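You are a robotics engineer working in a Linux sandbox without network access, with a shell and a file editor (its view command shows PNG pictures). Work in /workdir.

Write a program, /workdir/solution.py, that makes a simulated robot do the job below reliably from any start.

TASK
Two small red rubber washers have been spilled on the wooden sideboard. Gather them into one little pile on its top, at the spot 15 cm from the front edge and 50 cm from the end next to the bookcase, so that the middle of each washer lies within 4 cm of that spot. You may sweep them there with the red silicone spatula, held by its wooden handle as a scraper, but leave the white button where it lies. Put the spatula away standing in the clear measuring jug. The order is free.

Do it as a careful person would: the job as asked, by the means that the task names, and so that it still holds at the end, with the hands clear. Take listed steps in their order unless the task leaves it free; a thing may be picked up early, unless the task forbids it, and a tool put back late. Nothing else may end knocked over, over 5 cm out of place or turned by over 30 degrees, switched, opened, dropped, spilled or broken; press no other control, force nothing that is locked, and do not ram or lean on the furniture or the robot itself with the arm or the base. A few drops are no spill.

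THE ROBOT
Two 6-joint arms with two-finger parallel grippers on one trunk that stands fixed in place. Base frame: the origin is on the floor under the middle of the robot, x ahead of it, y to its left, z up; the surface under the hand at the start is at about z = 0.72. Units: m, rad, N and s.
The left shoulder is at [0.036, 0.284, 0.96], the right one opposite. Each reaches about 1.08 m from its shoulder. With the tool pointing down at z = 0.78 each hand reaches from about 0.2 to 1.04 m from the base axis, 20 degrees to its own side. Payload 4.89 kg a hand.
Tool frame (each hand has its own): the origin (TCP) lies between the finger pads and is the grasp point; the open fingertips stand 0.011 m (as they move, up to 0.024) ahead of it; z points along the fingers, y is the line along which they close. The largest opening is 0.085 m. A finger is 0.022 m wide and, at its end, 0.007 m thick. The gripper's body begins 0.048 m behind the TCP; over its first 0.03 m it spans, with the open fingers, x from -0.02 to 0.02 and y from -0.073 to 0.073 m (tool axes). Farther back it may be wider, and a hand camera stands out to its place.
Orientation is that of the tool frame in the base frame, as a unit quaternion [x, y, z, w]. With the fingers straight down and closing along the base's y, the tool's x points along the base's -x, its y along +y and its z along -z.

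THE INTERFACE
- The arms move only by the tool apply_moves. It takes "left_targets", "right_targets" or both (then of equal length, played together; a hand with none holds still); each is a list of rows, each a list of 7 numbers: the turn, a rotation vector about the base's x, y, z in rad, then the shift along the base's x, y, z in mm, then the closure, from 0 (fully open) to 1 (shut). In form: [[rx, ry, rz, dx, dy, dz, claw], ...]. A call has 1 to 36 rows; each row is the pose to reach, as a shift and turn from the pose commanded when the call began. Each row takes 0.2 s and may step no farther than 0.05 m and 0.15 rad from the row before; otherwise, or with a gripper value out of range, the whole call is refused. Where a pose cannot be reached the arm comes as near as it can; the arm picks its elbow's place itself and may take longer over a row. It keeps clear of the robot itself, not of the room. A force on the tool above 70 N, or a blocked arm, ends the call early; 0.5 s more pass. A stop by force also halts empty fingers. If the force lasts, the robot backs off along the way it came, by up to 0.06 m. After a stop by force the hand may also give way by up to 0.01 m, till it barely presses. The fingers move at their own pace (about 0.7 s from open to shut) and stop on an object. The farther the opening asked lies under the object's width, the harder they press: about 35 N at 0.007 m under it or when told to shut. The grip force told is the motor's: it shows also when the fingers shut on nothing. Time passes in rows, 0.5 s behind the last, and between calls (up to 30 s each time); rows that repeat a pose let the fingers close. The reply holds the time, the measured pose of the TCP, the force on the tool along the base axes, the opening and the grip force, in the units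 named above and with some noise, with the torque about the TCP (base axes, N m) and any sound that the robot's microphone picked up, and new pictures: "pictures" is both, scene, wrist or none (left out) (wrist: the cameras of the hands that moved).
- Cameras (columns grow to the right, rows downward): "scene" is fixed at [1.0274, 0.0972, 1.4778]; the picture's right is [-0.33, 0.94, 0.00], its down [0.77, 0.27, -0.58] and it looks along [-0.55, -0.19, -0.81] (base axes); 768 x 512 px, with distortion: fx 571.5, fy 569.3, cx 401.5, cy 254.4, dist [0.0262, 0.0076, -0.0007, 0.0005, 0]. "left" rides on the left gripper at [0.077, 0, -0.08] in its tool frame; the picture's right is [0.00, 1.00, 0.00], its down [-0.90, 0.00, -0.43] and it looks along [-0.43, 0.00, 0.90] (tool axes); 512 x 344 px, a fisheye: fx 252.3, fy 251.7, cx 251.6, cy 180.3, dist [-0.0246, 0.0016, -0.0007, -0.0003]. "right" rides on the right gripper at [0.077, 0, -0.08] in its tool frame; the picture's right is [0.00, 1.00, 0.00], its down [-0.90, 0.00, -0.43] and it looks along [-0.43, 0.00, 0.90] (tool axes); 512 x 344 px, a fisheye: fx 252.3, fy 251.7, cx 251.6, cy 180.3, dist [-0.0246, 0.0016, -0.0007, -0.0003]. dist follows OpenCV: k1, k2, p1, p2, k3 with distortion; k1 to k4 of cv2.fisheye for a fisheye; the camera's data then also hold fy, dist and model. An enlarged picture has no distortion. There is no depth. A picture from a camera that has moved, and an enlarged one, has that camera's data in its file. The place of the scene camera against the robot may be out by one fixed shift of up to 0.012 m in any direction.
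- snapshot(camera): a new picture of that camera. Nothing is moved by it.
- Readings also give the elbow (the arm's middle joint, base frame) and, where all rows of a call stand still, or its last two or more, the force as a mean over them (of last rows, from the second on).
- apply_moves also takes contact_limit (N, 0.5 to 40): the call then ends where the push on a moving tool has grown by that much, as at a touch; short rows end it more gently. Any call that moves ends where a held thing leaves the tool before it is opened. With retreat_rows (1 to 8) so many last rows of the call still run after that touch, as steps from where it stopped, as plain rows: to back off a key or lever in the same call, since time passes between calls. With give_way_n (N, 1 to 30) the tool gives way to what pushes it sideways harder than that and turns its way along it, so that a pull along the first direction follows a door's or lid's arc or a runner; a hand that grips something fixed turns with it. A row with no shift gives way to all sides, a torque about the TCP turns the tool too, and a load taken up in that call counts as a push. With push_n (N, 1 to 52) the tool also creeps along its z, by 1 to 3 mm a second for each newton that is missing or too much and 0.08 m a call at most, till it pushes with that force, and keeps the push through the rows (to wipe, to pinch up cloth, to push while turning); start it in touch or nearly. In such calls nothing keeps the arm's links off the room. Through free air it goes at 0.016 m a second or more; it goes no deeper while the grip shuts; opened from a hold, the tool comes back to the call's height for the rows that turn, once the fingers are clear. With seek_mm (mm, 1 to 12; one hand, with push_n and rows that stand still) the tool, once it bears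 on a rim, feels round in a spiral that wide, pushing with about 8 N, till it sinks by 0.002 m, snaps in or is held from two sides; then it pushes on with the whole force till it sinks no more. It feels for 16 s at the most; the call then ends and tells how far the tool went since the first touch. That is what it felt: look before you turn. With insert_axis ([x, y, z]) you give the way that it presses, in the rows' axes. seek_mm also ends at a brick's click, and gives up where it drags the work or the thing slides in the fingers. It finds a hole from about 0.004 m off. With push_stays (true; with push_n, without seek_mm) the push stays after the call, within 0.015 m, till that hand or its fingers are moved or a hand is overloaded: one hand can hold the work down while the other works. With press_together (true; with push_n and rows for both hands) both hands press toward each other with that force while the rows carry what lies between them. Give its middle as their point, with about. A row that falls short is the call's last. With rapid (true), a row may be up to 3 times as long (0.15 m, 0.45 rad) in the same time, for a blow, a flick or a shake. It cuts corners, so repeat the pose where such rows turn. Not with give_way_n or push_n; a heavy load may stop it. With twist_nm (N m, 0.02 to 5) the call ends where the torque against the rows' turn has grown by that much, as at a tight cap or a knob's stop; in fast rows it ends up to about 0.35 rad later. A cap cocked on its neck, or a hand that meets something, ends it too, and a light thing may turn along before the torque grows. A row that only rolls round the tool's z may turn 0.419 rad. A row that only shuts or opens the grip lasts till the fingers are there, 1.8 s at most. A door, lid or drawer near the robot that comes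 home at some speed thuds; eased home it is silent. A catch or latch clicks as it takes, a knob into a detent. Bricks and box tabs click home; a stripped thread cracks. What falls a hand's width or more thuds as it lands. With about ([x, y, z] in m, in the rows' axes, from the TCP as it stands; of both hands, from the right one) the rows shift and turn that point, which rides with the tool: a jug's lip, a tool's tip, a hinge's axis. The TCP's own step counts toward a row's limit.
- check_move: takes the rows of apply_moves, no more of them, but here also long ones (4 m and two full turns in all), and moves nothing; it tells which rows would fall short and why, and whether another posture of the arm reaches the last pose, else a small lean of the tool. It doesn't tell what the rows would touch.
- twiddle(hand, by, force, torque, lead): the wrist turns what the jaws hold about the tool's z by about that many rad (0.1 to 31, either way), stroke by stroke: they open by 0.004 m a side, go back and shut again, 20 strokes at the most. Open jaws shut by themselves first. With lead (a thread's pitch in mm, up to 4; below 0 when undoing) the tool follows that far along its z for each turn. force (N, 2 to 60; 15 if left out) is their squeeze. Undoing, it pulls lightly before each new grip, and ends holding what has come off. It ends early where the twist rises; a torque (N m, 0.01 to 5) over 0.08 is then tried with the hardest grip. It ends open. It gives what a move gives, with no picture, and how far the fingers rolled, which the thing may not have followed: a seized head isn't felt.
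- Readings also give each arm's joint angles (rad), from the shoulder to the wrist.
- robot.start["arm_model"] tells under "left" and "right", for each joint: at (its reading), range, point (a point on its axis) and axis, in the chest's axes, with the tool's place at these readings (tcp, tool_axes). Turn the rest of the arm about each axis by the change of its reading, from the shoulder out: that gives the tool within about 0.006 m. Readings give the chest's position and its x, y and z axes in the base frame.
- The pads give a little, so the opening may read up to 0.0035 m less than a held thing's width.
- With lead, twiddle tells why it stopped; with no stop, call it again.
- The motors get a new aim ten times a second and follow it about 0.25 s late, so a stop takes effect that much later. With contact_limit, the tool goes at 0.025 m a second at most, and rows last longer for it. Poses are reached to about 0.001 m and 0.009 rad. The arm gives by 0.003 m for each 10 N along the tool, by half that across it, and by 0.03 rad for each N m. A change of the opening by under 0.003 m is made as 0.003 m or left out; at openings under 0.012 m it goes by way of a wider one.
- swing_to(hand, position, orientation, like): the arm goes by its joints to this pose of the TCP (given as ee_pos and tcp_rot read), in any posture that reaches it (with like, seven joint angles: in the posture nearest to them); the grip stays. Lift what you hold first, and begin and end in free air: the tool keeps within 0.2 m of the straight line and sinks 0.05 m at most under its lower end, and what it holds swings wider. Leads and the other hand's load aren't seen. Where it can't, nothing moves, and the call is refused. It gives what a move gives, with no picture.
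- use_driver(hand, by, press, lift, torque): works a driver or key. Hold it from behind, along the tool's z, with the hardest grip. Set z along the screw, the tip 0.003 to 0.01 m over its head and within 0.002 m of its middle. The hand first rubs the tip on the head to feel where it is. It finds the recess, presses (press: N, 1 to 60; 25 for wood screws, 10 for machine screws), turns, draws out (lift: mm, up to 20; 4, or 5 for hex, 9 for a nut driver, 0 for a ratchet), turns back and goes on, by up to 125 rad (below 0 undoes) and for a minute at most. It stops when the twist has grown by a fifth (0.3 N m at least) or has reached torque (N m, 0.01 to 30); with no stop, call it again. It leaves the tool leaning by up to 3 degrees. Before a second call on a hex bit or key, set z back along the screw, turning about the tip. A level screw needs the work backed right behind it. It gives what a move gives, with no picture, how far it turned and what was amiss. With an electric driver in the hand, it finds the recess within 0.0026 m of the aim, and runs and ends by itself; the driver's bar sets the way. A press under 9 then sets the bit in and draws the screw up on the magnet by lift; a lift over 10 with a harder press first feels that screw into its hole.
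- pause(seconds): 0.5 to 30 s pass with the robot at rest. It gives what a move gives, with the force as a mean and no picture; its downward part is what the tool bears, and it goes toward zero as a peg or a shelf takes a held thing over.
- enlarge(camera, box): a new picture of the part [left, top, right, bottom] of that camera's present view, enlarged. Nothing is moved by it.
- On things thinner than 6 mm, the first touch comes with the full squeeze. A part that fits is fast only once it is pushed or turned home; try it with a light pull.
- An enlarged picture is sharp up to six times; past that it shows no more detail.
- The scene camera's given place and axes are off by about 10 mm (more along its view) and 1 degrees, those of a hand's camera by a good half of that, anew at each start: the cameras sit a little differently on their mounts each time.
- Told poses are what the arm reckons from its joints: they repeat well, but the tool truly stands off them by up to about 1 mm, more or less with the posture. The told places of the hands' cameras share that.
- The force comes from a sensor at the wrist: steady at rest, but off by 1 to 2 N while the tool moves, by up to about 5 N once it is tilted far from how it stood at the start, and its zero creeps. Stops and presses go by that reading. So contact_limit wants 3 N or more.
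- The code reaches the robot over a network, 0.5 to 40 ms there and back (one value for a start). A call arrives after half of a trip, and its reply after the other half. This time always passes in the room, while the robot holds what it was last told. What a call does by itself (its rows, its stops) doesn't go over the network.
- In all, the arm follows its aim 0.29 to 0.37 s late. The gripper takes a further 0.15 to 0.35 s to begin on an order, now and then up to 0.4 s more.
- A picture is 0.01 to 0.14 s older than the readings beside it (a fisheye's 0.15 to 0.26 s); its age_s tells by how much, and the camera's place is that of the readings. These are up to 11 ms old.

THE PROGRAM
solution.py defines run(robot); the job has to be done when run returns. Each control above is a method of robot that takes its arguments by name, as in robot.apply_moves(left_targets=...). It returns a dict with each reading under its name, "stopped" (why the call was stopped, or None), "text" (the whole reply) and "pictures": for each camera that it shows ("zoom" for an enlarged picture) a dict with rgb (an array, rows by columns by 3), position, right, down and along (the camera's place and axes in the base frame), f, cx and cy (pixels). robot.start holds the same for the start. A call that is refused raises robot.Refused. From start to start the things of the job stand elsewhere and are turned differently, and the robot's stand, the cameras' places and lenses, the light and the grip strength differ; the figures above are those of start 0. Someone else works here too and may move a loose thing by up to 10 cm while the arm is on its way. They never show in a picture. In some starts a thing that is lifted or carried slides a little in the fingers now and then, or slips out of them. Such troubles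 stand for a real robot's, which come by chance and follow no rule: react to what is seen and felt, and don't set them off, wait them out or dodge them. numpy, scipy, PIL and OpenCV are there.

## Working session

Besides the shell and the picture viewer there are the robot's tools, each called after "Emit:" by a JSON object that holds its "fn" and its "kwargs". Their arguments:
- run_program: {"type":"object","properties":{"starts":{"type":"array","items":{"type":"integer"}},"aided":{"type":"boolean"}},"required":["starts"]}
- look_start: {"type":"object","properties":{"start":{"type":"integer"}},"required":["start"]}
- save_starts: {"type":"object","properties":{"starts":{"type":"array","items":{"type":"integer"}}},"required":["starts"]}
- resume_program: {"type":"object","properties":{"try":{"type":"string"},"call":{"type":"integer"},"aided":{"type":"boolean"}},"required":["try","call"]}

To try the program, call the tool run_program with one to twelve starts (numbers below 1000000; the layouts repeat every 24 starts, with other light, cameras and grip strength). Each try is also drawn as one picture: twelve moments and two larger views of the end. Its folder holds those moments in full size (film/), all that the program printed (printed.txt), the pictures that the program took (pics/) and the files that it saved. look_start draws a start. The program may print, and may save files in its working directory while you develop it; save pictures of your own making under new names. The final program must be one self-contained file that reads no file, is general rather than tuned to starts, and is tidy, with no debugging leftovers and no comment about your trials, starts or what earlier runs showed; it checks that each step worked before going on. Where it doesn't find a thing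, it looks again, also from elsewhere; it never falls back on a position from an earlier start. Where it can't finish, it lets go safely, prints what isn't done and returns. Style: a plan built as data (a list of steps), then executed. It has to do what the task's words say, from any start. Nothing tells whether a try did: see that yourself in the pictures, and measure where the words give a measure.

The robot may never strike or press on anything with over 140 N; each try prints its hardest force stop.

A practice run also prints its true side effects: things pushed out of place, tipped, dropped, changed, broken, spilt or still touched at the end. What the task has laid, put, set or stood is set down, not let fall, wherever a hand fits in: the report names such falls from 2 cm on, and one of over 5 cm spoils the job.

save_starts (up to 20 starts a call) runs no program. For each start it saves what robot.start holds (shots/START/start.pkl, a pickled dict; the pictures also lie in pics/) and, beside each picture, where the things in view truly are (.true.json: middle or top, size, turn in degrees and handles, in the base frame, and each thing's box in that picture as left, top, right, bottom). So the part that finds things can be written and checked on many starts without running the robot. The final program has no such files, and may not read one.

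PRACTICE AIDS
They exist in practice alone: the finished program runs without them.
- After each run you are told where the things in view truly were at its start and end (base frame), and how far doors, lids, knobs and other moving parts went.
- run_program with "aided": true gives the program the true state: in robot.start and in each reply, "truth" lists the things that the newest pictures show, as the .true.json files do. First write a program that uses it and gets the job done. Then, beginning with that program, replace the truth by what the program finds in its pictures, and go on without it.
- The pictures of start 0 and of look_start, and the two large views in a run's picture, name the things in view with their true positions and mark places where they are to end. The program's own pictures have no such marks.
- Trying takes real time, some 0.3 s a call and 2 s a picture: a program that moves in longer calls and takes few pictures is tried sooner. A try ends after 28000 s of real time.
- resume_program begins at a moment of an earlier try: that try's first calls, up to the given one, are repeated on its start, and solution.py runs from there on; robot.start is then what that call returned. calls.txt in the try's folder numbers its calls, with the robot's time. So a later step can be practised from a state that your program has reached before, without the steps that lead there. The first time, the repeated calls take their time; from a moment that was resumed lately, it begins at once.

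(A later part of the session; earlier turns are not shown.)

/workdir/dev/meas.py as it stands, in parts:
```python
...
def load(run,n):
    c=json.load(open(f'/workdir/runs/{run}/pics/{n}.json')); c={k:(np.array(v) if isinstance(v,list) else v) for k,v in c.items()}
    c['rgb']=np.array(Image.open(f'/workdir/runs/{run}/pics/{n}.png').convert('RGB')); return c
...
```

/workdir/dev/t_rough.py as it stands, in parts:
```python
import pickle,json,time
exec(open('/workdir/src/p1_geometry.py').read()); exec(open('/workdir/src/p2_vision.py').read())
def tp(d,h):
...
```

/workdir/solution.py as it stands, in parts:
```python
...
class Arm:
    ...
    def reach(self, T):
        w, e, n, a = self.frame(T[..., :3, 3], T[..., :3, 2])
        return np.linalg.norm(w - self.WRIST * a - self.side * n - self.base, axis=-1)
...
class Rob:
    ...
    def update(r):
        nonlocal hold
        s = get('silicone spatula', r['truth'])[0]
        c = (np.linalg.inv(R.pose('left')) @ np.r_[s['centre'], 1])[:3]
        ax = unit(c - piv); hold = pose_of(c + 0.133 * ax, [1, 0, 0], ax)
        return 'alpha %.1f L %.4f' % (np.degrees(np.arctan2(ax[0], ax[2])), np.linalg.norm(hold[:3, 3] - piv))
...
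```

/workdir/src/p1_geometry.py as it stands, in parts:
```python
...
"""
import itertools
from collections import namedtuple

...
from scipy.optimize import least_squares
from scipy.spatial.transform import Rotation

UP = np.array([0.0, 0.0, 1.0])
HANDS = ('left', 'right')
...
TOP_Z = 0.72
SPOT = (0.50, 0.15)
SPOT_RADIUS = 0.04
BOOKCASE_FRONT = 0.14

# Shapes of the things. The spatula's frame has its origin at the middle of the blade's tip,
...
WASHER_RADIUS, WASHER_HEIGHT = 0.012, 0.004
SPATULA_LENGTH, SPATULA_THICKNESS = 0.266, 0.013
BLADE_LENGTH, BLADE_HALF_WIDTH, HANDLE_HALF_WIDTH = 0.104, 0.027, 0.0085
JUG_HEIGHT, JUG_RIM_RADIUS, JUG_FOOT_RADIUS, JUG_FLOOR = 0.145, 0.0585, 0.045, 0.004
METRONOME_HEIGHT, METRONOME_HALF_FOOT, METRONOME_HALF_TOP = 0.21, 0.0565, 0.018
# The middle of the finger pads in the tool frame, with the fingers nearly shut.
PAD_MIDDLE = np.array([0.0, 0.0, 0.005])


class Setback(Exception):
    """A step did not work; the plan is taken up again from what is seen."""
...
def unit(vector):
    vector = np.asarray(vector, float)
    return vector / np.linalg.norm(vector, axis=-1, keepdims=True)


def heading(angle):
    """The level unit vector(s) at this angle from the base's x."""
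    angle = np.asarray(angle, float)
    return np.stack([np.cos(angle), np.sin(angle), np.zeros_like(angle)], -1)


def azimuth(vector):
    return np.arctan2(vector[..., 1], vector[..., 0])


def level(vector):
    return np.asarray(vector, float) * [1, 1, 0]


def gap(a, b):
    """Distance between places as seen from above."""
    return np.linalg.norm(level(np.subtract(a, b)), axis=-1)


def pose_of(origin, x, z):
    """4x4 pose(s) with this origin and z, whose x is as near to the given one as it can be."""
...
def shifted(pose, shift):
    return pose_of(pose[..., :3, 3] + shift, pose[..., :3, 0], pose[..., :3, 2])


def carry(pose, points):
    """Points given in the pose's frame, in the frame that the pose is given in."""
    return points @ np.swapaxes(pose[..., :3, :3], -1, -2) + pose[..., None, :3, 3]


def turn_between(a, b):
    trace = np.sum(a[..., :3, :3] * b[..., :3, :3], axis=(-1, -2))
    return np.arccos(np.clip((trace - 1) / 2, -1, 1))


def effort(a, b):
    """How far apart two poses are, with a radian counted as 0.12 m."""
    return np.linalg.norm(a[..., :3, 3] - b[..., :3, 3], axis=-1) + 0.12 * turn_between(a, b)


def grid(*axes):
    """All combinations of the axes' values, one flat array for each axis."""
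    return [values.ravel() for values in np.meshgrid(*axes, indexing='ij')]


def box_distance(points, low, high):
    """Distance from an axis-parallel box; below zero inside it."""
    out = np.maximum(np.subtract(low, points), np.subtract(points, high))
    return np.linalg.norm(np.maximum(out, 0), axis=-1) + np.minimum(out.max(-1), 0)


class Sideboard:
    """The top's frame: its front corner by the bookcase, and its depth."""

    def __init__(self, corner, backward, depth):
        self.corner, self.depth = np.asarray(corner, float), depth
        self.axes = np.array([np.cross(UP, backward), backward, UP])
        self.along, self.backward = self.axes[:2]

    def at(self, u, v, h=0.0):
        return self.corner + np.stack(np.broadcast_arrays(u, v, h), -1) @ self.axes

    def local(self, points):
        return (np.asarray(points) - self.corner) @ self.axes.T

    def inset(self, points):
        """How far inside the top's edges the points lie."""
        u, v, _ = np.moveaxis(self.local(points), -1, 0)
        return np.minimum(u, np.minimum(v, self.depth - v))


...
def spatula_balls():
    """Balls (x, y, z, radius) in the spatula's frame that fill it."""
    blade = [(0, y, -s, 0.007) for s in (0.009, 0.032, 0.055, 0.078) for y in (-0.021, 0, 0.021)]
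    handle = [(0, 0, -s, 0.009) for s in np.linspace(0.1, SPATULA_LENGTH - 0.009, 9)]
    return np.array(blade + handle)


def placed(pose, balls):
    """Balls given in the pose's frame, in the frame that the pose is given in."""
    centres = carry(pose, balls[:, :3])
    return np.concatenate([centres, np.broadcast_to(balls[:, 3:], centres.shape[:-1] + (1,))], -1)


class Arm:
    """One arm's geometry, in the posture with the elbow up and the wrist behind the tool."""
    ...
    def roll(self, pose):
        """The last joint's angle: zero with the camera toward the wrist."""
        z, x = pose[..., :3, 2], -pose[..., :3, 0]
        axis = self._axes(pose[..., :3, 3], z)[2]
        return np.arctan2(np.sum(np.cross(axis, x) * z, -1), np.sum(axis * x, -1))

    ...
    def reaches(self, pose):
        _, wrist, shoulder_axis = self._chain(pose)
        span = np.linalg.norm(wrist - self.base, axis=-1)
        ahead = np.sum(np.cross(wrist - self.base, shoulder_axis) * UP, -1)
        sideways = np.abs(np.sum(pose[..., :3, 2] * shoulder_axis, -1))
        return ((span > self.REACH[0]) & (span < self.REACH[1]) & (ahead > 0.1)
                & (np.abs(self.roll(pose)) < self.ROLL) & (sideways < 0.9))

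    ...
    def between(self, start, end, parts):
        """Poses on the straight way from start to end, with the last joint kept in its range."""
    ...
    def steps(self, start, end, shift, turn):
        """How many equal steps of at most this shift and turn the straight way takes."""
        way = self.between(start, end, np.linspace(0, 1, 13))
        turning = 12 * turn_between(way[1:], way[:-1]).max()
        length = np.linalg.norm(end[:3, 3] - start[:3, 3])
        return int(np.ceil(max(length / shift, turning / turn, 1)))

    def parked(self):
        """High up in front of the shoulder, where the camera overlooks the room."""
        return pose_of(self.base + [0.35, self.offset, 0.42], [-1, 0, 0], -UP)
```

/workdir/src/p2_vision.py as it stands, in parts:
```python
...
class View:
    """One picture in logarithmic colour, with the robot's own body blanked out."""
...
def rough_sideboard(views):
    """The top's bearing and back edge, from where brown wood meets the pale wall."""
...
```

View /workdir/start0/pics/000_scene.png

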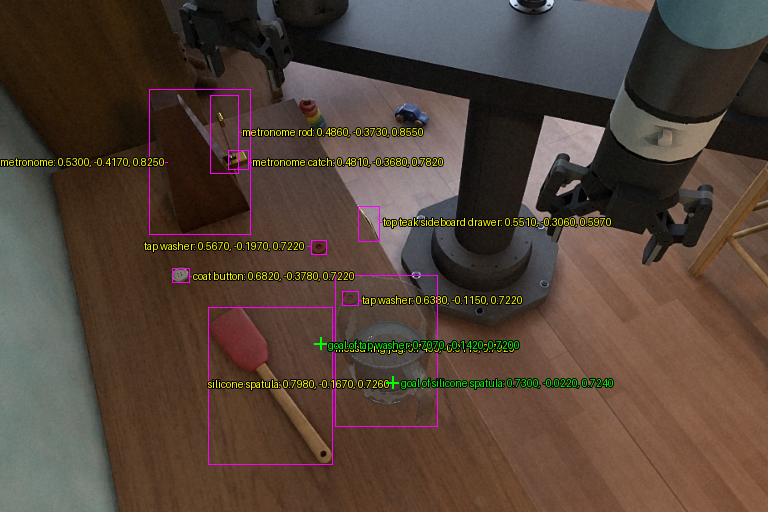

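```bash
cd /workdir && df -h . | tail -1 && python3 - <<'E'
import re
s=open('src/p1_geometry.py').read()
s=s.replace("import itertools\n","import heapq\nimport itertools\n")
s=s.replace("BOOKCASE_FRONT = 0.14\n","BOOKCASE_SIDE, BOOKCASE_FRONT = -0.07, 0.14\n")
s=s.replace('''def turn_between(a, b):''','''def turned(pose, angle):
    """The pose(s) turned about the vertical through their origin."""
    turn = pose_of(np.zeros(3), heading(angle), UP)[..., :3, :3] @ pose[..., :3, :3]
    return pose_of(pose[..., :3, 3], turn[..., 0], turn[..., 2])


def turn_between(a, b):''')
s=s.replace('''class Sideboard:
    """The top's frame''','''def column_distance(points, foot, radii, heights):
    """Distance from an upright round body with these radii at these two heights above its foot."""
    height = points[..., 2] - foot[2]
    aside = gap(points, foot) - np.interp(height, heights, radii)
    beyond = np.maximum(heights[0] - height, height - heights[1])
    return np.hypot(np.maximum(aside, 0), np.maximum(beyond, 0)) + np.minimum(np.maximum(aside, beyond), 0)


def cheapest_path(nodes, cost):
    """The poses after the first on the cheapest way to the last one, or None.

    The cost of a leg is never below its effort, and is only worked out where it may matter.
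    """
    ahead, reached = effort(nodes, nodes[-1]), set()
    queue = [(0.0, 0.0, (0,), True)]
    while queue:
        _, spent, path, priced = heapq.heappop(queue)
        last = path[-1]
        if last in reached:
            continue
        if not priced:
            spent += cost(nodes[path[-2]], nodes[last])
            if np.isfinite(spent):
                heapq.heappush(queue, (spent + ahead[last], spent, path, True))
        elif last == len(nodes) - 1:
            return nodes[list(path[1:])]
        else:
            reached.add(last)
            for index, least in enumerate(effort(nodes, nodes[last])):
                heapq.heappush(queue, (spent + least + ahead[index], spent, path + (index,), False))
    return None


class Sideboard:
    """The top's frame''')
open('src/p1_geometry.py','w').write(s)
E
cat > src/p3_motion.py <<'E'
# ---------------------------------------------------------------------------- moving among the things

class Room:
    """What is known of the sideboard and of the things on it."""

    def __init__(self):
        self.board = self.button = self.metronome = self.jug = self.jug_handle = self.spatula = None
        self.washers = []
        self.surveyed = False

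    @property
    def spot(self):
        return self.board.at(*SPOT)

    def distances(self, points):
        """For each obstacle by name, how far the points are from it."""
        local, depth = self.board.local(points), self.board.depth
        found = {'trunk': box_distance(points, *Arm.BEAM), 'wall': depth + 0.005 - local[..., 1]}
        if not self.surveyed:
            found['unseen'] = box_distance(local, (-2, 0, -1), (2, depth, 0.24))
            return found
        found['sideboard'] = np.minimum(box_distance(local, (0, 0, -1), (2, depth, 0)),
                                        box_distance(local, (0, -0.04, -1), (2, 0, -0.07)))
        found['bookcase'] = box_distance(local, (-2, BOOKCASE_FRONT, -1), (BOOKCASE_SIDE, 2, 2))
        for name, place in [*enumerate(self.washers), ('button', self.button)]:
            if place is not None:
                found[name] = column_distance(points, place, (WASHER_RADIUS,) * 2, (-1, WASHER_HEIGHT / 2))
        if self.metronome is not None:
            found['metronome'] = self._from_metronome(local - self.board.local(self.metronome))
        if self.jug is not None:
            found['jug'] = self._from_jug(points)
        if self.spatula is not None:
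            inside = (points - self.spatula[:3, 3]) @ self.spatula[:3, :3]
            half = SPATULA_THICKNESS / 2
            found['spatula'] = np.minimum(*(
                box_distance(inside, (-half, -width, -length), (half, width, 0)) for width, length in
                ((BLADE_HALF_WIDTH, BLADE_LENGTH), (HANDLE_HALF_WIDTH, SPATULA_LENGTH))))
        return found

    @staticmethod
    def _from_metronome(local):
        """The tapered case, with the rod and its catch in front and the key at the side."""
        half = np.interp(local[..., 2], (0, METRONOME_HEIGHT), (METRONOME_HALF_FOOT, METRONOME_HALF_TOP))
        high = np.stack([half, half, np.full_like(half, METRONOME_HEIGHT)], -1)
        return np.min([box_distance(local, -high, high),
                       box_distance(local, (-0.015, -0.068, 0.05), (0.015, 0, 0.20)),
                       box_distance(local, (-0.020, -0.087, 0.05), (0.020, 0, 0.075)),
                       box_distance(local, (-0.085, -0.015, 0.015), (0, 0.015, 0.045))], 0)

    def _from_jug(self, points):
        """The body with its spout and handle; a handle that wasn't made out may be on any side."""
        body = column_distance(points, self.jug, (JUG_FOOT_RADIUS, JUG_RIM_RADIUS + 0.002), (0, JUG_HEIGHT))
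        if self.jug_handle is None:
            return np.minimum(body, column_distance(points, self.jug, (0.107, 0.107), (0.035, JUG_HEIGHT)))
        inside = (points - self.jug) @ pose_of(self.jug, heading(self.jug_handle), UP)[:3, :3]
        return np.min([body, box_distance(inside, (0, -0.014, 0.035), (0.107, 0.014, 0.135)),
                       box_distance(inside, (-0.072, -0.014, 0.12), (0, 0.014, JUG_HEIGHT))], 0)

    def clearances(self, balls, ignore=()):
        """How far each set of balls stays from each obstacle; the last axis runs over those."""
        return np.stack([(distance - balls[..., 3]).min(-1)
                         for name, distance in self.distances(balls[..., :3]).items()
                         if name not in ignore], -1)


class Hand:
    """One arm with its gripper, and the spatula's pose in its tool frame while it holds that."""

    def __init__(self, name, job):
        self.name, self.job, self.arm = name, job, Arm(name, job.readings)
        self.closure, self.hold = 0.0, None

    def reading(self, name):
        return np.array(self.job.readings[f'{self.name}_{name}'])

    @property
    def pose(self):
        axes = Rotation.from_quat(self.reading('tcp_rot')).as_matrix()
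        return pose_of(self.reading('ee_pos'), axes[:, 0], axes[:, 2])

    @property
    def other(self):
        return next(hand for hand in self.job.hands if hand is not self)

    def balls(self, poses, hold=None, opening=None):
        """Balls that fill the arm at these poses, with what it holds or would hold."""
        hold = self.hold if hold is None else hold
        balls = self.arm.balls(poses, self.reading('grip_width') if opening is None else opening)
        return balls if hold is None else np.concatenate([balls, placed(poses @ hold, spatula_balls())], -2)

    def room_left(self, poses, ignore=(), **state):
        """The least clearance at each pose; minus infinity where the pose is out of reach."""
        left = np.where(self.arm.reaches(poses), 0.0, -np.inf)
        within = np.isfinite(left)
        if within.any():
            left[within] = self.job.room.clearances(self.balls(poses[within], **state), ignore).min(-1)
        return left

    def route(self, start, end, ignore=(), **state):
        """Waypoints of a short way with room to spare, or None. A load is kept low over the top."""
        room, other = self.job.room, self.other.arm.balls(self.other.pose, FULL_OPENING)
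        hold = state.get('hold', self.hold)

        def clearances(poses):
            balls = self.balls(poses, **state)
            apart = cdist(balls[..., :3].reshape(-1, 3), other[:, :3]) - other[:, 3]
            apart = (apart.min(1).reshape(balls.shape[:-1]) - balls[..., 3]).min(-1, keepdims=True)
            return np.concatenate([room.clearances(balls, ignore), apart], -1)

        least = np.minimum(clearances(np.stack([start, end])).min(0) - 0.003, 0.01)

        def cost(a, b):
            count = self.arm.steps(a, b, 0.012, 0.05)
            way = self.arm.between(a, b, np.arange(count + 1) / count)
            if not np.all(self.arm.reaches(way) | (effort(way, start) < 0.015)):
                return np.inf
            left = clearances(way)
            if np.any(left < least):
                return np.inf
            toll = 1 + 6 * np.sum(np.clip(1 - left / 0.05, 0, 1) ** 2, -1)
            if hold is not None:
                middle = carry(way @ hold, np.array([[0, 0, -BLADE_LENGTH]]))[:, 0]
                toll += 4 * (middle[:, 2] - TOP_Z) + 4 * np.clip(1 - room.board.inset(middle) / 0.08, 0, 2)
            return 0.02 + toll[1:] @ effort(way[1:], way[:-1])

        def raised(pose):
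            up, share = grid((0.04, 0.1, 0.18, 0.28), (0, 0.6))
            inward = unit(level(self.arm.base - pose[:3, 3]))
            shifts = np.vstack([up[:, None] * (UP + share[:, None] * inward), -0.08 * pose[:3, 2]])
            return shifted(pose, shifts)

        return cheapest_path(np.concatenate([[start], raised(start), raised(end), [end]]), cost)

    def move(self, waypoints, step=0.035, limit=None):
        """Go straight from waypoint to waypoint; with a force limit, tell whether a touch ended it."""
        waypoints, rows = np.reshape(waypoints, (-1, 4, 4)), []
        for start, end in zip([self.pose, *waypoints], waypoints):
            count = self.arm.steps(start, end, step, 0.11)
            rows.extend(self.arm.between(start, end, np.arange(1, count + 1) / count))
        rows = np.array(rows + rows[-1:] * 2)
        for part in np.array_split(rows, -(-len(rows) // 26)):
            turns = Rotation.from_matrix(part[:, :3, :3] @ self.pose[:3, :3].T).as_rotvec()
            shifts = 1000 * (part[:, :3, 3] - self.pose[:3, 3])
            stopped = self._play(np.hstack([turns, shifts]), **({'contact_limit': limit} if limit else {}))
            if self.hold is not None and not self.grips_handle():
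                self.hold = None
                raise Setback('the spatula slipped out of the fingers')
            if stopped and limit:
                return True
            if stopped or effort(self.pose, part[-1]) > 0.012:
                raise Setback(f'the {self.name} arm did not get through: {stopped}')
        return False

    def travel(self, end, ignore=()):
        waypoints = self.route(self.pose, end, ignore)
        if waypoints is None:
            raise Setback(f'there is no free way for the {self.name} arm')
        self.move(waypoints)

    def park(self):
        if effort(self.pose, self.arm.parked()) > 0.01:
            self.travel(self.arm.parked())

    def grip(self, closure):
        self.closure = closure
        self._play(np.zeros((2, 6)))

    def grips_handle(self):
        return HANDLE_GRIP[0] < self.reading('grip_width') < HANDLE_GRIP[1]

    def _play(self, rows, **options):
        rows = np.column_stack([rows, np.full(len(rows), self.closure)]).tolist()
        return self.job.call('apply_moves', **{f'{self.name}_targets': rows}, **options)['stopped']


E
python3 - <<'E'
s=open('/workdir/src/p1_geometry.py').read()
s=s.replace("from scipy.spatial.transform import Rotation\n","from scipy.spatial.distance import cdist\nfrom scipy.spatial.transform import Rotation\n")
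s=s.replace("PAD_MIDDLE = np.array([0.0, 0.0, 0.005])\n","PAD_MIDDLE = np.array([0.0, 0.0, 0.005])\nFULL_OPENING, HANDLE_GRIP = 0.085, (0.009, 0.024)\n")
open('/workdir/src/p1_geometry.py','w').write(s)
E
cat > dev/rec.py <<'E'


import pickle as _pickle
class _Recorder:
    def __init__(self, robot):
        self._robot, self.start, self.Refused, self.log = robot, robot.start, robot.Refused, [('start', {}, self._pack(robot.start))]
    def _pack(self, r):
        r = dict(r); r.pop('text', None)
        r['pictures'] = {c: dict(p, rgb=cv2.imencode('.png', p['rgb'])[1]) for c, p in (r.get('pictures') or {}).items()}
        return r
    def __getattr__(self, name):
        def call(**k):
            r = getattr(self._robot, name)(**k); self.log.append((name, k, self._pack(r))); return r
        return call
_run = run
def run(robot):
    rec = _Recorder(robot)
    try:
        _run(rec)
    finally:
        _pickle.dump(rec.log, open('log.pkl', 'wb'))
E
cat > dev/exp_survey2.py <<'E'
class Job:
    def __init__(self, robot):
        self.robot, self.readings, self.room = robot, dict(robot.start), Room()
        self.hands = [Hand(name, self) for name in HANDS]
        self.left, self.right = self.hands
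        self.errors = {camera: np.zeros(6) for camera in (*HANDS, 'scene')}
    def call(self, control, **arguments):
        try:
            reply = getattr(self.robot, control)(**arguments)
        except self.robot.Refused as refusal:
            raise Setback(f'a call was refused: {refusal}') from refusal
        self.readings.update(reply)
        return reply
    def view(self, camera, picture=None):
        picture = picture or self.call('snapshot', camera=camera)['pictures'][camera]
        body = np.vstack([hand.arm.balls(hand.pose, hand.reading('grip_width')) for hand in self.hands])
        return View(camera, picture, self.errors, body)

def run(robot):
    job = Job(robot); room = job.room
    views = [job.view(c, p) for c, p in robot.start['pictures'].items()]
    room.board = board = rough_sideboard(views)
    for hand in (job.right, job.left):
        hand.move([shifted(hand.pose, (1.10 - hand.pose[2, 3]) * UP), hand.arm.parked()])
    for c in ('scene', 'right', 'left'): job.view(c)
    for u, v, yaw in ((0.78, 0.08, 0.0), (0.62, 0.10, -1.2), (0.38, 0.0, 0.0), (0.30, 0.08, 1.2), (0.10, -0.02, -0.3)):
        pose = pose_of(board.at(u, v, 0.33), -heading(azimuth(board.backward) + yaw), -UP)
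        poses = shifted(pose, np.arange(0, 0.3, 0.02)[:, None] * unit(level(job.left.arm.base - pose[:3, 3])))
        k = np.argmax(job.left.room_left(poses) > 0.03); print(k, end=' ')
        job.left.travel(poses[k]); job.view('left')
    job.left.park(); job.view('scene')
    print(job.readings['clock'])
E
cat src/p1_geometry.py src/p2_vision.py src/p3_motion.py dev/exp_survey2.py dev/rec.py > solution.py; python3 -c "
exec(open('/workdir/solution.py').read())"
```

```text
/dev/vda        252G  1.5G   80G   2% /
```

Emit:
{"fn": "run_program", "kwargs": {"starts": [0,1,3,8,10,12,16,21,22,23], "aided": true}}

```text
start 0: the program ran to its end; ended at 32 s after 17 calls; force stops 0; side effects: none; picture: runs/010_start0/film.png
truly, at the start (base frame, m): tap washer middle [0.567, -0.197, 0.722], turned -36.0 degrees; teak sideboard top top [0.971, 0.019, 0.72], turned -135.0 degrees; tap washer middle [0.638, -0.115, 0.722], turned -48.0 degrees; silicone spatula middle [0.798, -0.167, 0.726], turned -122.0 degrees; water jug top [0.73, -0.022, 0.724], turned 47.0 degrees; metronome rod middle [0.486, -0.373, 0.855], turned to 0.0 degrees (shut -32.0, open 32.0); metronome catch middle [0.481, -0.368, 0.782], slid to 0.0 (shut 0.0, open 0.04); metronome middle [0.53, -0.417, 0.825], turned -135.0 degrees; metronome key middle [0.476, -0.471, 0.75], turned to 0.0 degrees (shut 0.0, open 360.0); measuring jug middle [0.74, -0.011, 0.792], turned 47.0 degrees; coat button middle [0.682, -0.378, 0.722], turned 45.0 degrees; top teak sideboard drawer middle [0.551, -0.306, 0.597], slid to 0.0 (shut 0.0, open 0.338)
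truly, at the end (base frame, m): tap washer middle [0.567, -0.197, 0.722], turned -36.0 degrees; teak sideboard top top [0.971, 0.019, 0.72], turned -135.0 degrees; tap washer middle [0.638, -0.115, 0.722], turned -48.0 degrees; silicone spatula middle [0.798, -0.167, 0.726], turned -122.0 degrees; water jug top [0.73, -0.022, 0.724], turned 47.0 degrees; book middle [0.338, -0.687, 1.216], turned -135.0 degrees
truly, parts that move: metronome rod turns from -32 (shut) to 32 (open) degrees: 0 at the start, 0 to 0 on the way, 0 at the end; metronome catch slides from 0 (shut) to 40 (open) mm: 0 at the start, 0 to 0 on the way, 0 at the end; metronome key turns from 0 (shut) to 360 (open) degrees: 0 at the start, 0 to 0 on the way, 0 at the end; top teak sideboard drawer slides from 0 (shut) to 338 (open) mm: 0 at the start, 0 to 0 on the way, 0 at the end; record player tone arm turns from 0 (shut) to 44 (open) degrees: 0 at the start, 0 to 0 on the way, 0 at the end
3 0 0 0 0 32.1

start 1: the program crashed; ended at 23 s after 13 calls; force stops 0; side effects: none; picture: runs/010_start1/film.png
truly, at the start (base frame, m): tap washer middle [0.53, -0.251, 0.722], turned 99.0 degrees; teak sideboard top top [0.971, 0.019, 0.72], turned -135.0 degrees; tap washer middle [0.633, -0.163, 0.722], turned 151.0 degrees; silicone spatula middle [0.784, -0.199, 0.726], turned -150.0 degrees; water jug top [0.769, 0.005, 0.724], turned -125.0 degrees; metronome rod middle [0.486, -0.373, 0.855], turned to 0.0 degrees (shut -32.0, open 32.0); metronome middle [0.53, -0.417, 0.825], turned -135.0 degrees; metronome catch middle [0.481, -0.368, 0.782], slid to 0.0 (shut 0.0, open 0.04); metronome key middle [0.476, -0.471, 0.75], turned to 0.0 degrees (shut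 0.0, open 360.0); coat button middle [0.645, -0.416, 0.722], turned 45.0 degrees; measuring jug middle [0.761, -0.006, 0.792], turned -125.0 degrees; top teak sideboard drawer middle [0.551, -0.306, 0.597], slid to 0.0 (shut 0.0, open 0.338)
truly, at the end (base frame, m): tap washer middle [0.53, -0.251, 0.722], turned 99.0 degrees; teak sideboard top top [0.971, 0.019, 0.72], turned -135.0 degrees; tap washer middle [0.633, -0.163, 0.722], turned 151.0 degrees; silicone spatula middle [0.784, -0.199, 0.726], turned -150.0 degrees; water jug top [0.769, 0.005, 0.724], turned -125.0 degrees; metronome rod middle [0.486, -0.373, 0.855], turned to 0.0 degrees (shut -32.0, open 32.0); measuring jug middle [0.761, -0.006, 0.792], turned -125.0 degrees; metronome catch middle [0.481, -0.368, 0.782], slid to 0.0 (shut 0.0, open 0.04); metronome middle [0.53, -0.417, 0.825], turned -135.0 degrees; coat button middle [0.645, -0.416, 0.722], turned 45.0 degrees; book middle [0.338, -0.687, 1.216], turned -135.0 degrees
truly, parts that move: metronome rod turns from -32 (shut) to 32 (open) degrees: 0 at the start, 0 to 0 on the way, 0 at the end; metronome catch slides from 0 (shut) to 40 (open) mm: 0 at the start, 0 to 0 on the way, 0 at the end; metronome key turns from 0 (shut) to 360 (open) degrees: 0 at the start, 0 to 0 on the way, 0 at the end; top teak sideboard drawer slides from 0 (shut) to 338 (open) mm: 0 at the start, 0 to 0 on the way, 0 at the end; record player tone arm turns from 0 (shut) to 44 (open) degrees: 0 at the start, 0 to 0 on the way, 0 at the end
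3 0 0 0 0 Traceback (most recent call last):
  File "<frozen runpy>", line 203, in _run_module_as_main
  File "<frozen runpy>", line 88, in _run_code
  File "solution.py", line 959, in run
    _run(rec)
    ~~~~^^^^^
  File "solution.py", line 938, in run
    job.left.travel(poses[k]); job.view('left')
    ~~~~~~~~~~~~~~~^^^^^^^^^^
  File "solution.py", line 890, in travel
    raise Setback(f'there is no free way for the {self.name} arm')
<run_path>.Setback: there is no free way for the left arm

start 3: the program crashed; ended at 23 s after 13 calls; force stops 0; side effects: none; picture: runs/010_start3/film.png
truly, at the start (base frame, m): tap washer middle [0.364, -0.415, 0.722], turned -102.0 degrees; teak sideboard top top [0.971, 0.019, 0.72], turned -135.0 degrees; tap washer middle [0.626, -0.173, 0.722], turned -67.0 degrees; silicone spatula middle [0.737, -0.072, 0.726], turned 133.0 degrees; water jug top [1.051, 0.141, 0.724], turned -151.0 degrees; metronome rod middle [0.486, -0.373, 0.855], turned to 0.0 degrees (shut -32.0, open 32.0); metronome middle [0.53, -0.417, 0.825], turned -135.0 degrees; metronome catch middle [0.481, -0.368, 0.782], slid to 0.0 (shut 0.0, open 0.04); coat button middle [0.667, -0.393, 0.722], turned 45.0 degrees; top teak sideboard drawer middle [0.551, -0.306, 0.597], slid to 0.0 (shut 0.0, open 0.338)
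truly, at the end (base frame, m): tap washer middle [0.364, -0.415, 0.722], turned -102.0 degrees; teak sideboard top top [0.971, 0.019, 0.72], turned -135.0 degrees; tap washer middle [0.626, -0.173, 0.722], turned -67.0 degrees; silicone spatula middle [0.737, -0.072, 0.726], turned 133.0 degrees; metronome rod middle [0.486, -0.373, 0.855], turned to 0.0 degrees (shut -32.0, open 32.0); metronome catch middle [0.481, -0.368, 0.782], slid to 0.0 (shut 0.0, open 0.04); metronome middle [0.53, -0.417, 0.825], turned -135.0 degrees; coat button middle [0.667, -0.393, 0.722], turned 45.0 degrees; book middle [0.338, -0.687, 1.216], turned -135.0 degrees; metronome key middle [0.476, -0.471, 0.75], turned to 0.0 degrees (shut 0.0, open 360.0)
truly, parts that move: metronome rod turns from -32 (shut) to 32 (open) degrees: 0 at the start, 0 to 0 on the way, 0 at the end; metronome catch slides from 0 (shut) to 40 (open) mm: 0 at the start, 0 to 0 on the way, 0 at the end; top teak sideboard drawer slides from 0 (shut) to 338 (open) mm: 0 at the start, 0 to 0 on the way, 0 at the end; record player tone arm turns from 0 (shut) to 44 (open) degrees: 0 at the start, 0 to 0 on the way, 0 at the end; metronome key turns from 0 (shut) to 360 (open) degrees: 0 at the start, 0 to 0 on the way, 0 at the end
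3 1 0 0 0 Traceback (most recent call last):
  File "<frozen runpy>", line 203, in _run_module_as_main
  File "<frozen runpy>", line 88, in _run_code
  File "solution.py", line 959, in run
    _run(rec)
    ~~~~^^^^^
  File "solution.py", line 938, in run
    job.left.travel(poses[k]); job.view('left')
    ~~~~~~~~~~~~~~~^^^^^^^^^^
  File "solution.py", line 890, in travel
    raise Setback(f'there is no free way for the {self.name} arm')
<run_path>.Setback: there is no free way for the left arm

start 8: the program ran to its end; ended at 36 s after 18 calls; force stops 0; side effects: none; picture: runs/010_start8/film.png
truly, at the start (base frame, m): tap washer middle [0.598, -0.163, 0.722], turned -91.0 degrees; teak sideboard top top [0.971, 0.019, 0.72], turned -135.0 degrees; tap washer middle [0.746, -0.043, 0.722], turned -69.0 degrees; silicone spatula middle [1.021, 0.037, 0.726], turned 152.0 degrees; water jug top [1.054, 0.223, 0.724], turned 129.0 degrees; metronome rod middle [0.486, -0.373, 0.855], turned to 0.0 degrees (shut -32.0, open 32.0); metronome catch middle [0.481, -0.368, 0.782], slid to 0.0 (shut 0.0, open 0.04); metronome middle [0.53, -0.417, 0.825], turned -135.0 degrees; coat button middle [0.784, -0.276, 0.722], turned 45.0 degrees; top teak sideboard drawer middle [0.551, -0.306, 0.597], slid to 0.0 (shut 0.0, open 0.338)
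truly, at the end (base frame, m): tap washer middle [0.598, -0.163, 0.722], turned -91.0 degrees; teak sideboard top top [0.971, 0.019, 0.72], turned -135.0 degrees; tap washer middle [0.746, -0.043, 0.722], turned -69.0 degrees; silicone spatula middle [1.021, 0.037, 0.726], turned 152.0 degrees; book middle [0.338, -0.687, 1.216], turned -135.0 degrees
truly, parts that move: metronome rod turns from -32 (shut) to 32 (open) degrees: 0 at the start, 0 to 0 on the way, 0 at the end; metronome catch slides from 0 (shut) to 40 (open) mm: 0 at the start, 0 to 0 on the way, 0 at the end; top teak sideboard drawer slides from 0 (shut) to 338 (open) mm: 0 at the start, 0 to 0 on the way, 0 at the end; record player tone arm turns from 0 (shut) to 44 (open) degrees: 0 at the start, 0 to 0 on the way, 0 at the end; metronome key turns from 0 (shut) to 360 (open) degrees: 0 at the start, 0 to 0 on the way, 0 at the end
2 0 0 0 0 35.9

start 10: the program crashed; ended at 23 s after 13 calls; force stops 0; side effects: none; picture: runs/010_start10/film.png
truly, at the start (base frame, m): tap washer middle [0.629, -0.149, 0.722], turned 45.0 degrees; teak sideboard top top [1.006, 0.054, 0.72], turned -135.0 degrees; tap washer middle [0.733, -0.06, 0.722], turned -97.0 degrees; silicone spatula middle [1.002, 0.003, 0.726], turned -123.0 degrees; water jug top [1.069, 0.295, 0.724], turned -55.0 degrees; metronome rod middle [0.522, -0.338, 0.855], turned to 0.0 degrees (shut -32.0, open 32.0); metronome middle [0.566, -0.382, 0.825], turned -135.0 degrees; metronome catch middle [0.516, -0.332, 0.782], slid to 0.0 (shut 0.0, open 0.04); metronome key middle [0.512, -0.436, 0.75], turned to 0.0 degrees (shut 0.0, open 360.0); coat button middle [0.827, -0.234, 0.722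], turned 45.0 degrees; top teak sideboard drawer middle [0.587, -0.271, 0.597], slid to 0.0 (shut 0.0, open 0.338)
truly, at the end (base frame, m): tap washer middle [0.629, -0.149, 0.722], turned 45.0 degrees; teak sideboard top top [1.006, 0.054, 0.72], turned -135.0 degrees; tap washer middle [0.733, -0.06, 0.722], turned -97.0 degrees; silicone spatula middle [1.002, 0.003, 0.726], turned -123.0 degrees; water jug top [1.069, 0.295, 0.724], turned -55.0 degrees; metronome rod middle [0.522, -0.338, 0.855], turned to 0.0 degrees (shut -32.0, open 32.0); metronome catch middle [0.516, -0.332, 0.782], slid to 0.0 (shut 0.0, open 0.04); metronome middle [0.566, -0.382, 0.825], turned -135.0 degrees; book middle [0.374, -0.651, 1.216], turned -135.0 degrees; coat button middle [0.827, -0.234, 0.722], turned 45.0 degrees; metronome key middle [0.512, -0.436, 0.75], turned to 0.0 degrees (shut 0.0, open 360.0); book middle [0.364, -0.675, 1.215], turned -135.0 degrees; book middle [0.346, -0.685, 1.219], turned -135.0 degrees
truly, parts that move: metronome rod turns from -32 (shut) to 32 (open) degrees: 0 at the start, 0 to 0 on the way, 0 at the end; metronome catch slides from 0 (shut) to 40 (open) mm: 0 at the start, 0 to 0 on the way, 0 at the end; metronome key turns from 0 (shut) to 360 (open) degrees: 0 at the start, 0 to 0 on the way, 0 at the end; top teak sideboard drawer slides from 0 (shut) to 338 (open) mm: 0 at the start, 0 to 0 on the way, 0 at the end
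3 0 0 0 0 Traceback (most recent call last):
  File "<frozen runpy>", line 203, in _run_module_as_main
  File "<frozen runpy>", line 88, in _run_code
  File "solution.py", line 959, in run
    _run(rec)
    ~~~~^^^^^
  File "solution.py", line 938, in run
    job.left.travel(poses[k]); job.view('left')
    ~~~~~~~~~~~~~~~^^^^^^^^^^
  File "solution.py", line 890, in travel
    raise Setback(f'there is no free way for the {self.name} arm')
<run_path>.Setback: there is no free way for the left arm

start 12: the program ran to its end; ended at 35 s after 18 calls; force stops 0; side effects: none; picture: runs/010_start12/film.png
truly, at the start (base frame, m): tap washer middle [0.621, -0.168, 0.722], turned -54.0 degrees; teak sideboard top top [0.971, 0.019, 0.72], turned -135.0 degrees; tap washer middle [0.786, -0.008, 0.722], turned 31.0 degrees; silicone spatula middle [0.799, 0.102, 0.726], turned -130.0 degrees; water jug top [0.937, -0.105, 0.724], turned -127.0 degrees; metronome rod middle [0.486, -0.373, 0.855], turned to 0.0 degrees (shut -32.0, open 32.0); metronome catch middle [0.481, -0.368, 0.782], slid to 0.0 (shut 0.0, open 0.04); metronome middle [0.53, -0.417, 0.825], turned -135.0 degrees; metronome key middle [0.476, -0.471, 0.75], turned to 0.0 degrees (shut 0.0, open 360.0); coat button middle [0.699, -0.362, 0.722], turned 45.0 degrees; top teak sideboard drawer middle [0.551, -0.306, 0.597], slid to 0.0 (shut 0.0, open 0.338)
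truly, at the end (base frame, m): tap washer middle [0.621, -0.168, 0.722], turned -54.0 degrees; teak sideboard top top [0.971, 0.019, 0.72], turned -135.0 degrees; tap washer middle [0.786, -0.008, 0.722], turned 31.0 degrees; silicone spatula middle [0.799, 0.102, 0.726], turned -130.0 degrees; water jug top [0.937, -0.105, 0.724], turned -127.0 degrees; book middle [0.338, -0.687, 1.216], turned -135.0 degrees
truly, parts that move: metronome rod turns from -32 (shut) to 32 (open) degrees: 0 at the start, 0 to 0 on the way, 0 at the end; metronome catch slides from 0 (shut) to 40 (open) mm: 0 at the start, 0 to 0 on the way, 0 at the end; metronome key turns from 0 (shut) to 360 (open) degrees: 0 at the start, 0 to 0 on the way, 0 at the end; top teak sideboard drawer slides from 0 (shut) to 338 (open) mm: 0 at the start, 0 to 0 on the way, 0 at the end; record player tone arm turns from 0 (shut) to 44 (open) degrees: 0 at the start, 0 to 0 on the way, 0 at the end
2 0 0 0 0 35.3

start 16: the program crashed; ended at 23 s after 13 calls; force stops 0; side effects: none; picture: runs/010_start16/film.png
truly, at the start (base frame, m): tap washer middle [0.554, -0.24, 0.722], turned -114.0 degrees; teak sideboard top top [0.935, -0.016, 0.72], turned -135.0 degrees; tap washer middle [0.62, -0.145, 0.722], turned 108.0 degrees; silicone spatula middle [0.76, -0.145, 0.726], turned 135.0 degrees; metronome rod middle [0.451, -0.409, 0.855], turned to 0.0 degrees (shut -32.0, open 32.0); metronome middle [0.495, -0.453, 0.825], turned -135.0 degrees; metronome catch middle [0.445, -0.403, 0.782], slid to 0.0 (shut 0.0, open 0.04); coat button middle [0.619, -0.442, 0.722], turned 45.0 degrees; measuring jug middle [0.841, -0.047, 0.792], turned -28.0 degrees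; top teak sideboard drawer middle [0.516, -0.342, 0.597], slid to 0.0 (shut 0.0, open 0.338)
truly, at the end (base frame, m): tap washer middle [0.554, -0.24, 0.722], turned -114.0 degrees; teak sideboard top top [0.935, -0.016, 0.72], turned -135.0 degrees; tap washer middle [0.62, -0.145, 0.722], turned 108.0 degrees; silicone spatula middle [0.76, -0.145, 0.726], turned 135.0 degrees; metronome rod middle [0.451, -0.409, 0.855], turned to 0.0 degrees (shut -32.0, open 32.0); measuring jug middle [0.841, -0.047, 0.792], turned -28.0 degrees; metronome catch middle [0.445, -0.403, 0.782], slid to 0.0 (shut 0.0, open 0.04); metronome middle [0.495, -0.453, 0.825], turned -135.0 degrees; coat button middle [0.619, -0.442, 0.722], turned 45.0 degrees
truly, parts that move: metronome rod turns from -32 (shut) to 32 (open) degrees: 0 at the start, 0 to 0 on the way, 0 at the end; metronome catch slides from 0 (shut) to 40 (open) mm: 0 at the start, 0 to 0 on the way, 0 at the end; top teak sideboard drawer slides from 0 (shut) to 338 (open) mm: 0 at the start, 0 to 0 on the way, 0 at the end; record player tone arm turns from 0 (shut) to 44 (open) degrees: 0 at the start, 0 to 0 on the way, 0 at the end
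2 0 0 0 0 Traceback (most recent call last):
  File "<frozen runpy>", line 203, in _run_module_as_main
  File "<frozen runpy>", line 88, in _run_code
  File "solution.py", line 959, in run
    _run(rec)
    ~~~~^^^^^
  File "solution.py", line 938, in run
    job.left.travel(poses[k]); job.view('left')
    ~~~~~~~~~~~~~~~^^^^^^^^^^
  File "solution.py", line 890, in travel
    raise Setback(f'there is no free way for the {self.name} arm')
<run_path>.Setback: there is no free way for the left arm

start 21: the program ran to its end; ended at 32 s after 17 calls; force stops 0; side effects: none; picture: runs/010_start21/film.png
truly, at the start (base frame, m): tap washer middle [0.536, 0.202, 0.722], turned 153.0 degrees; teak sideboard top top [0.673, 0.7, 0.72], turned -90.0 degrees; tap washer middle [0.554, 0.301, 0.722], turned 145.0 degrees; silicone spatula middle [0.536, 0.579, 0.726], turned -139.0 degrees; water jug top [0.796, 0.743, 0.724], turned -64.0 degrees; metronome rod middle [0.608, 0.08, 0.855], turned to 0.0 degrees (shut -32.0, open 32.0); metronome catch middle [0.6, 0.08, 0.782], slid to 0.0 (shut 0.0, open 0.04); metronome middle [0.67, 0.08, 0.825], turned -90.0 degrees; metronome key middle [0.67, 0.004, 0.75], turned to 0.0 degrees (shut 0.0, open 360.0); coat button middle [0.75, 0.209, 0.722], turned 90.0 degrees; measuring jug middle [0.802, 0.73, 0.792], turned -64.0 degrees; top teak sideboard drawer middle [0.606, 0.173, 0.597], slid to 0.0 (shut 0.0, open 0.338)
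truly, at the end (base frame, m): tap washer middle [0.536, 0.202, 0.722], turned 153.0 degrees; teak sideboard top top [0.673, 0.7, 0.72], turned -90.0 degrees; tap washer middle [0.554, 0.301, 0.722], turned 145.0 degrees; silicone spatula middle [0.536, 0.579, 0.726], turned -139.0 degrees; water jug top [0.796, 0.743, 0.724], turned -64.0 degrees; book middle [0.725, -0.246, 1.216], turned -90.0 degrees; book middle [0.729, -0.29, 1.219], turned -90.0 degrees; book middle [0.735, -0.269, 1.215], turned -90.0 degrees; book middle [0.732, -0.218, 1.221], turned -90.0 degrees; book middle [0.729, -0.346, 1.208], turned -90.0 degrees; book middle [0.734, -0.314, 1.21], turned -90.0 degrees; book middle [0.728, -0.38, 1.218], turned -90.0 degrees; book middle [0.731, -0.406, 1.21], turned -90.0 degrees; book middle [0.728, -0.43, 1.212], turned -90.0 degrees; book middle [0.729, -0.453, 1.215], turned -90.0 degrees; book middle [0.734, -0.492, 1.534], turned -90.0 degrees
truly, parts that move: metronome rod turns from -32 (shut) to 32 (open) degrees: 0 at the start, 0 to 0 on the way, 0 at the end; metronome catch slides from 0 (shut) to 40 (open) mm: 0 at the start, 0 to 0 on the way, 0 at the end; metronome key turns from 0 (shut) to 360 (open) degrees: 0 at the start, 0 to 0 on the way, 0 at the end; top teak sideboard drawer slides from 0 (shut) to 338 (open) mm: 0 at the start, 0 to 0 on the way, 0 at the end; record player tone arm turns from 0 (shut) to 44 (open) degrees: 0 at the start, 0 to 0 on the way, 0 at the end
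0 0 0 0 0 31.9

start 22: the program crashed; ended at 24 s after 13 calls; force stops 0; side effects: none; picture: runs/010_start22/film.png
truly, at the start (base frame, m): tap washer middle [0.347, -0.456, 0.722], turned 109.0 degrees; teak sideboard top top [0.971, 0.019, 0.72], turned -135.0 degrees; tap washer middle [0.626, -0.15, 0.722], turned -26.0 degrees; silicone spatula middle [0.851, -0.177, 0.726], turned 82.0 degrees; water jug top [1.024, 0.044, 0.724], turned -118.0 degrees; metronome rod middle [0.486, -0.373, 0.855], turned to 0.0 degrees (shut -32.0, open 32.0); metronome middle [0.53, -0.417, 0.825], turned -135.0 degrees; metronome catch middle [0.481, -0.368, 0.782], slid to 0.0 (shut 0.0, open 0.04); coat button middle [0.692, -0.369, 0.722], turned 45.0 degrees; metronome key middle [0.476, -0.471, 0.75], turned to 0.0 degrees (shut 0.0, open 360.0); measuring jug middle [1.017, 0.031, 0.792], turned -118.0 degrees; top teak sideboard drawer middle [0.551, -0.306, 0.597], slid to 0.0 (shut 0.0, open 0.338)
truly, at the end (base frame, m): tap washer middle [0.347, -0.456, 0.722], turned 109.0 degrees; teak sideboard top top [0.971, 0.019, 0.72], turned -135.0 degrees; tap washer middle [0.626, -0.15, 0.722], turned -26.0 degrees; silicone spatula middle [0.851, -0.177, 0.726], turned 82.0 degrees; metronome rod middle [0.486, -0.373, 0.855], turned to 0.0 degrees (shut -32.0, open 32.0); metronome catch middle [0.481, -0.368, 0.782], slid to 0.0 (shut 0.0, open 0.04); metronome middle [0.53, -0.417, 0.825], turned -135.0 degrees; coat button middle [0.692, -0.369, 0.722], turned 45.0 degrees; book middle [0.338, -0.687, 1.216], turned -135.0 degrees; metronome key middle [0.476, -0.471, 0.75], turned to 0.0 degrees (shut 0.0, open 360.0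)
truly, parts that move: metronome rod turns from -32 (shut) to 32 (open) degrees: 0 at the start, 0 to 0 on the way, 0 at the end; metronome catch slides from 0 (shut) to 40 (open) mm: 0 at the start, 0 to 0 on the way, 0 at the end; metronome key turns from 0 (shut) to 360 (open) degrees: 0 at the start, 0 to 0 on the way, 0 at the end; top teak sideboard drawer slides from 0 (shut) to 338 (open) mm: 0 at the start, 0 to 0 on the way, 0 at the end; record player tone arm turns from 0 (shut) to 44 (open) degrees: 0 at the start, 0 to 0 on the way, 0 at the end
3 1 0 0 0 Traceback (most recent call last):
  File "<frozen runpy>", line 203, in _run_module_as_main
  File "<frozen runpy>", line 88, in _run_code
  File "solution.py", line 959, in run
    _run(rec)
    ~~~~^^^^^
  File "solution.py", line 938, in run
    job.left.travel(poses[k]); job.view('left')
    ~~~~~~~~~~~~~~~^^^^^^^^^^
  File "solution.py", line 890, in travel
    raise Setback(f'there is no free way for the {self.name} arm')
<run_path>.Setback: there is no free way for the left arm

start 23: the program crashed; ended at 22 s after 13 calls; force stops 0; side effects: none; picture: runs/010_start23/film.png
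truly, at the start (base frame, m): tap washer middle [0.549, -0.229, 0.722], turned 45.0 degrees; teak sideboard top top [1.042, 0.09, 0.72], turned -135.0 degrees; tap washer middle [0.762, -0.016, 0.722], turned 45.0 degrees; silicone spatula middle [0.714, -0.093, 0.726], turned 130.0 degrees; metronome rod middle [0.557, -0.303, 0.855], turned to 0.0 degrees (shut -32.0, open 32.0); metronome catch middle [0.551, -0.297, 0.782], slid to 0.0 (shut 0.0, open 0.04); metronome middle [0.601, -0.347, 0.825], turned -135.0 degrees; metronome key middle [0.547, -0.401, 0.75], turned to 0.0 degrees (shut 0.0, open 360.0); coat button middle [0.747, -0.313, 0.722], turned 45.0 degrees; top teak sideboard drawer middle [0.622, -0.236, 0.597], slid to 0.0 (shut 0.0, open 0.338); measuring jug middle [0.946, 0.161, 0.792], turned 34.0 degrees
truly, at the end (base frame, m): tap washer middle [0.549, -0.229, 0.722], turned 45.0 degrees; teak sideboard top top [1.042, 0.09, 0.72], turned -135.0 degrees; tap washer middle [0.762, -0.016, 0.722], turned 45.0 degrees; silicone spatula middle [0.714, -0.093, 0.726], turned 130.0 degrees; metronome rod middle [0.557, -0.303, 0.855], turned to 0.0 degrees (shut -32.0, open 32.0); metronome catch middle [0.551, -0.297, 0.782], slid to 0.0 (shut 0.0, open 0.04); metronome middle [0.601, -0.347, 0.825], turned -135.0 degrees; book middle [0.409, -0.616, 1.216], turned -135.0 degrees; metronome key middle [0.547, -0.401, 0.75], turned to 0.0 degrees (shut 0.0, open 360.0); book middle [0.399, -0.639, 1.215], turned -135.0 degrees; coat button middle [0.747, -0.313, 0.722], turned 45.0 degrees; book middle [0.381, -0.65, 1.219], turned -135.0 degrees; book middle [0.368, -0.67, 1.21], turned -135.0 degrees; book middle [0.341, -0.69, 1.208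], turned -135.0 degrees
truly, parts that move: metronome rod turns from -32 (shut) to 32 (open) degrees: 0 at the start, 0 to 0 on the way, 0 at the end; metronome catch slides from 0 (shut) to 40 (open) mm: 0 at the start, 0 to 0 on the way, 0 at the end; metronome key turns from 0 (shut) to 360 (open) degrees: 0 at the start, 0 to 0 on the way, 0 at the end; top teak sideboard drawer slides from 0 (shut) to 338 (open) mm: 0 at the start, 0 to 0 on the way, 0 at the end
3 1 0 0 0 Traceback (most recent call last):
  File "<frozen runpy>", line 203, in _run_module_as_main
  File "<frozen runpy>", line 88, in _run_code
  File "solution.py", line 959, in run
    _run(rec)
    ~~~~^^^^^
  File "solution.py", line 938, in run
    job.left.travel(poses[k]); job.view('left')
    ~~~~~~~~~~~~~~~^^^^^^^^^^
  File "solution.py", line 890, in travel
    raise Setback(f'there is no free way for the {self.name} arm')
<run_path>.Setback: there is no free way for the left arm
```

```bash
cd /workdir
cat > dev/lib.py <<'E'
import pickle,json,time,glob,sys
for _f in sorted(glob.glob('/workdir/src/p*.py')): exec(compile(open(_f).read(),_f,'exec'))
def tp(d,h):
    T=np.eye(4); T[:3,:3]=Rotation.from_quat(d[h+'_tcp_rot']).as_matrix(); T[:3,3]=d[h+'_ee_pos']; return T
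def truth(s):
    T={}
    for c in ['scene','left','right']:
        for t in json.load(open(f'/workdir/shots/{s%24}/pics/000_{c}.true.json'))['things']: T[(t['name'],tuple(t.get('centre',t.get('top'))))]=t
    return list(T.values())
def true_board(s):
    m=[t for t in truth(s) if t['name']=='metronome'][0]; a=np.radians(m['yaw']); U=-heading(a); V=np.array([U[1],-U[0],0])
    return Sideboard(np.array(m['centre'][:2]+[0.72])-0.18*U-0.219*V,V,0.445)
def load_log(run):
    log=pickle.load(open(f'/workdir/runs/{run}/log.pkl','rb'))
    for _,_,r in log:
        for p in r['pictures'].values(): p['rgb']=cv2.imdecode(p['rgb'],cv2.IMREAD_COLOR)
    return log
def views_of(log,errors):
    out=[]; d={}
    for i,(n,k,r) in enumerate(log):
        d.update(r)
        if r['pictures']:
            body=np.vstack([Arm(h,log[0][2]).balls(tp(d,h),d[h+'_grip_width']) for h in HANDS])
            for c,p in r['pictures'].items():
                v=View(c,p,errors,body); v.call=i; v.reply=dict(d); out.append(v)
    return out
def new_errors(): return {c:np.zeros(6) for c in('left','right','scene')}
def all_truth(log):
    T={}
    for _,_,r in log:
        for t in r.get('truth') or []: T[(t['name'],tuple(t.get('centre',t.get('top'))))]=t
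    return list(T.values())
def sheet(ims,cols,path='/tmp/a.png',size=None):
    size=size or ims[0].shape[1::-1]; ims=[cv2.resize(i,size,interpolation=cv2.INTER_AREA) for i in ims]
    ims+= [ims[0]*0]*(-len(ims)%cols)
    cv2.imwrite(path,np.vstack([np.hstack(ims[i:i+cols]) for i in range(0,len(ims),cols)])[...,::-1])
E
cat > /tmp/t.py <<'E'
exec(open('/workdir/dev/lib.py').read())
log=load_log('010_start12'); V=views_of(log,new_errors())
print([(n,list(r.keys())[:3],len(r)) for n,k,r in log[4:7]])
ims=[]
for v in V[3:]:
    im=v.picture['rgb'].copy(); m=np.isnan(v.colour[...,0]); im[m]=im[m]//2+np.array([0,0,60],np.uint8); ims.append(im)
sheet(ims,3,size=(512,344))
A=Arm('left',log[0][2]); b=rough_sideboard(V[:3])
for u,v,yaw in ((0.30,0.08,1.2),(0.30,0.08,-1.2),(0.3,.08,.9)):
    p=pose_of(b.at(u,v,.33),-heading(azimuth(b.backward)+yaw),-UP); print(np.degrees(A.roll(p)))
E
python3 /tmp/t.py
```

```text
[('snapshot', ['stopped', 'taken', 'truth'], 4), ('snapshot', ['stopped', 'taken', 'truth'], 4), ('apply_moves', ['stopped', 'clock', 'left_ee_pos'], 25)]
-61.28954474082068
76.22032609057689
-44.10081088689599
```

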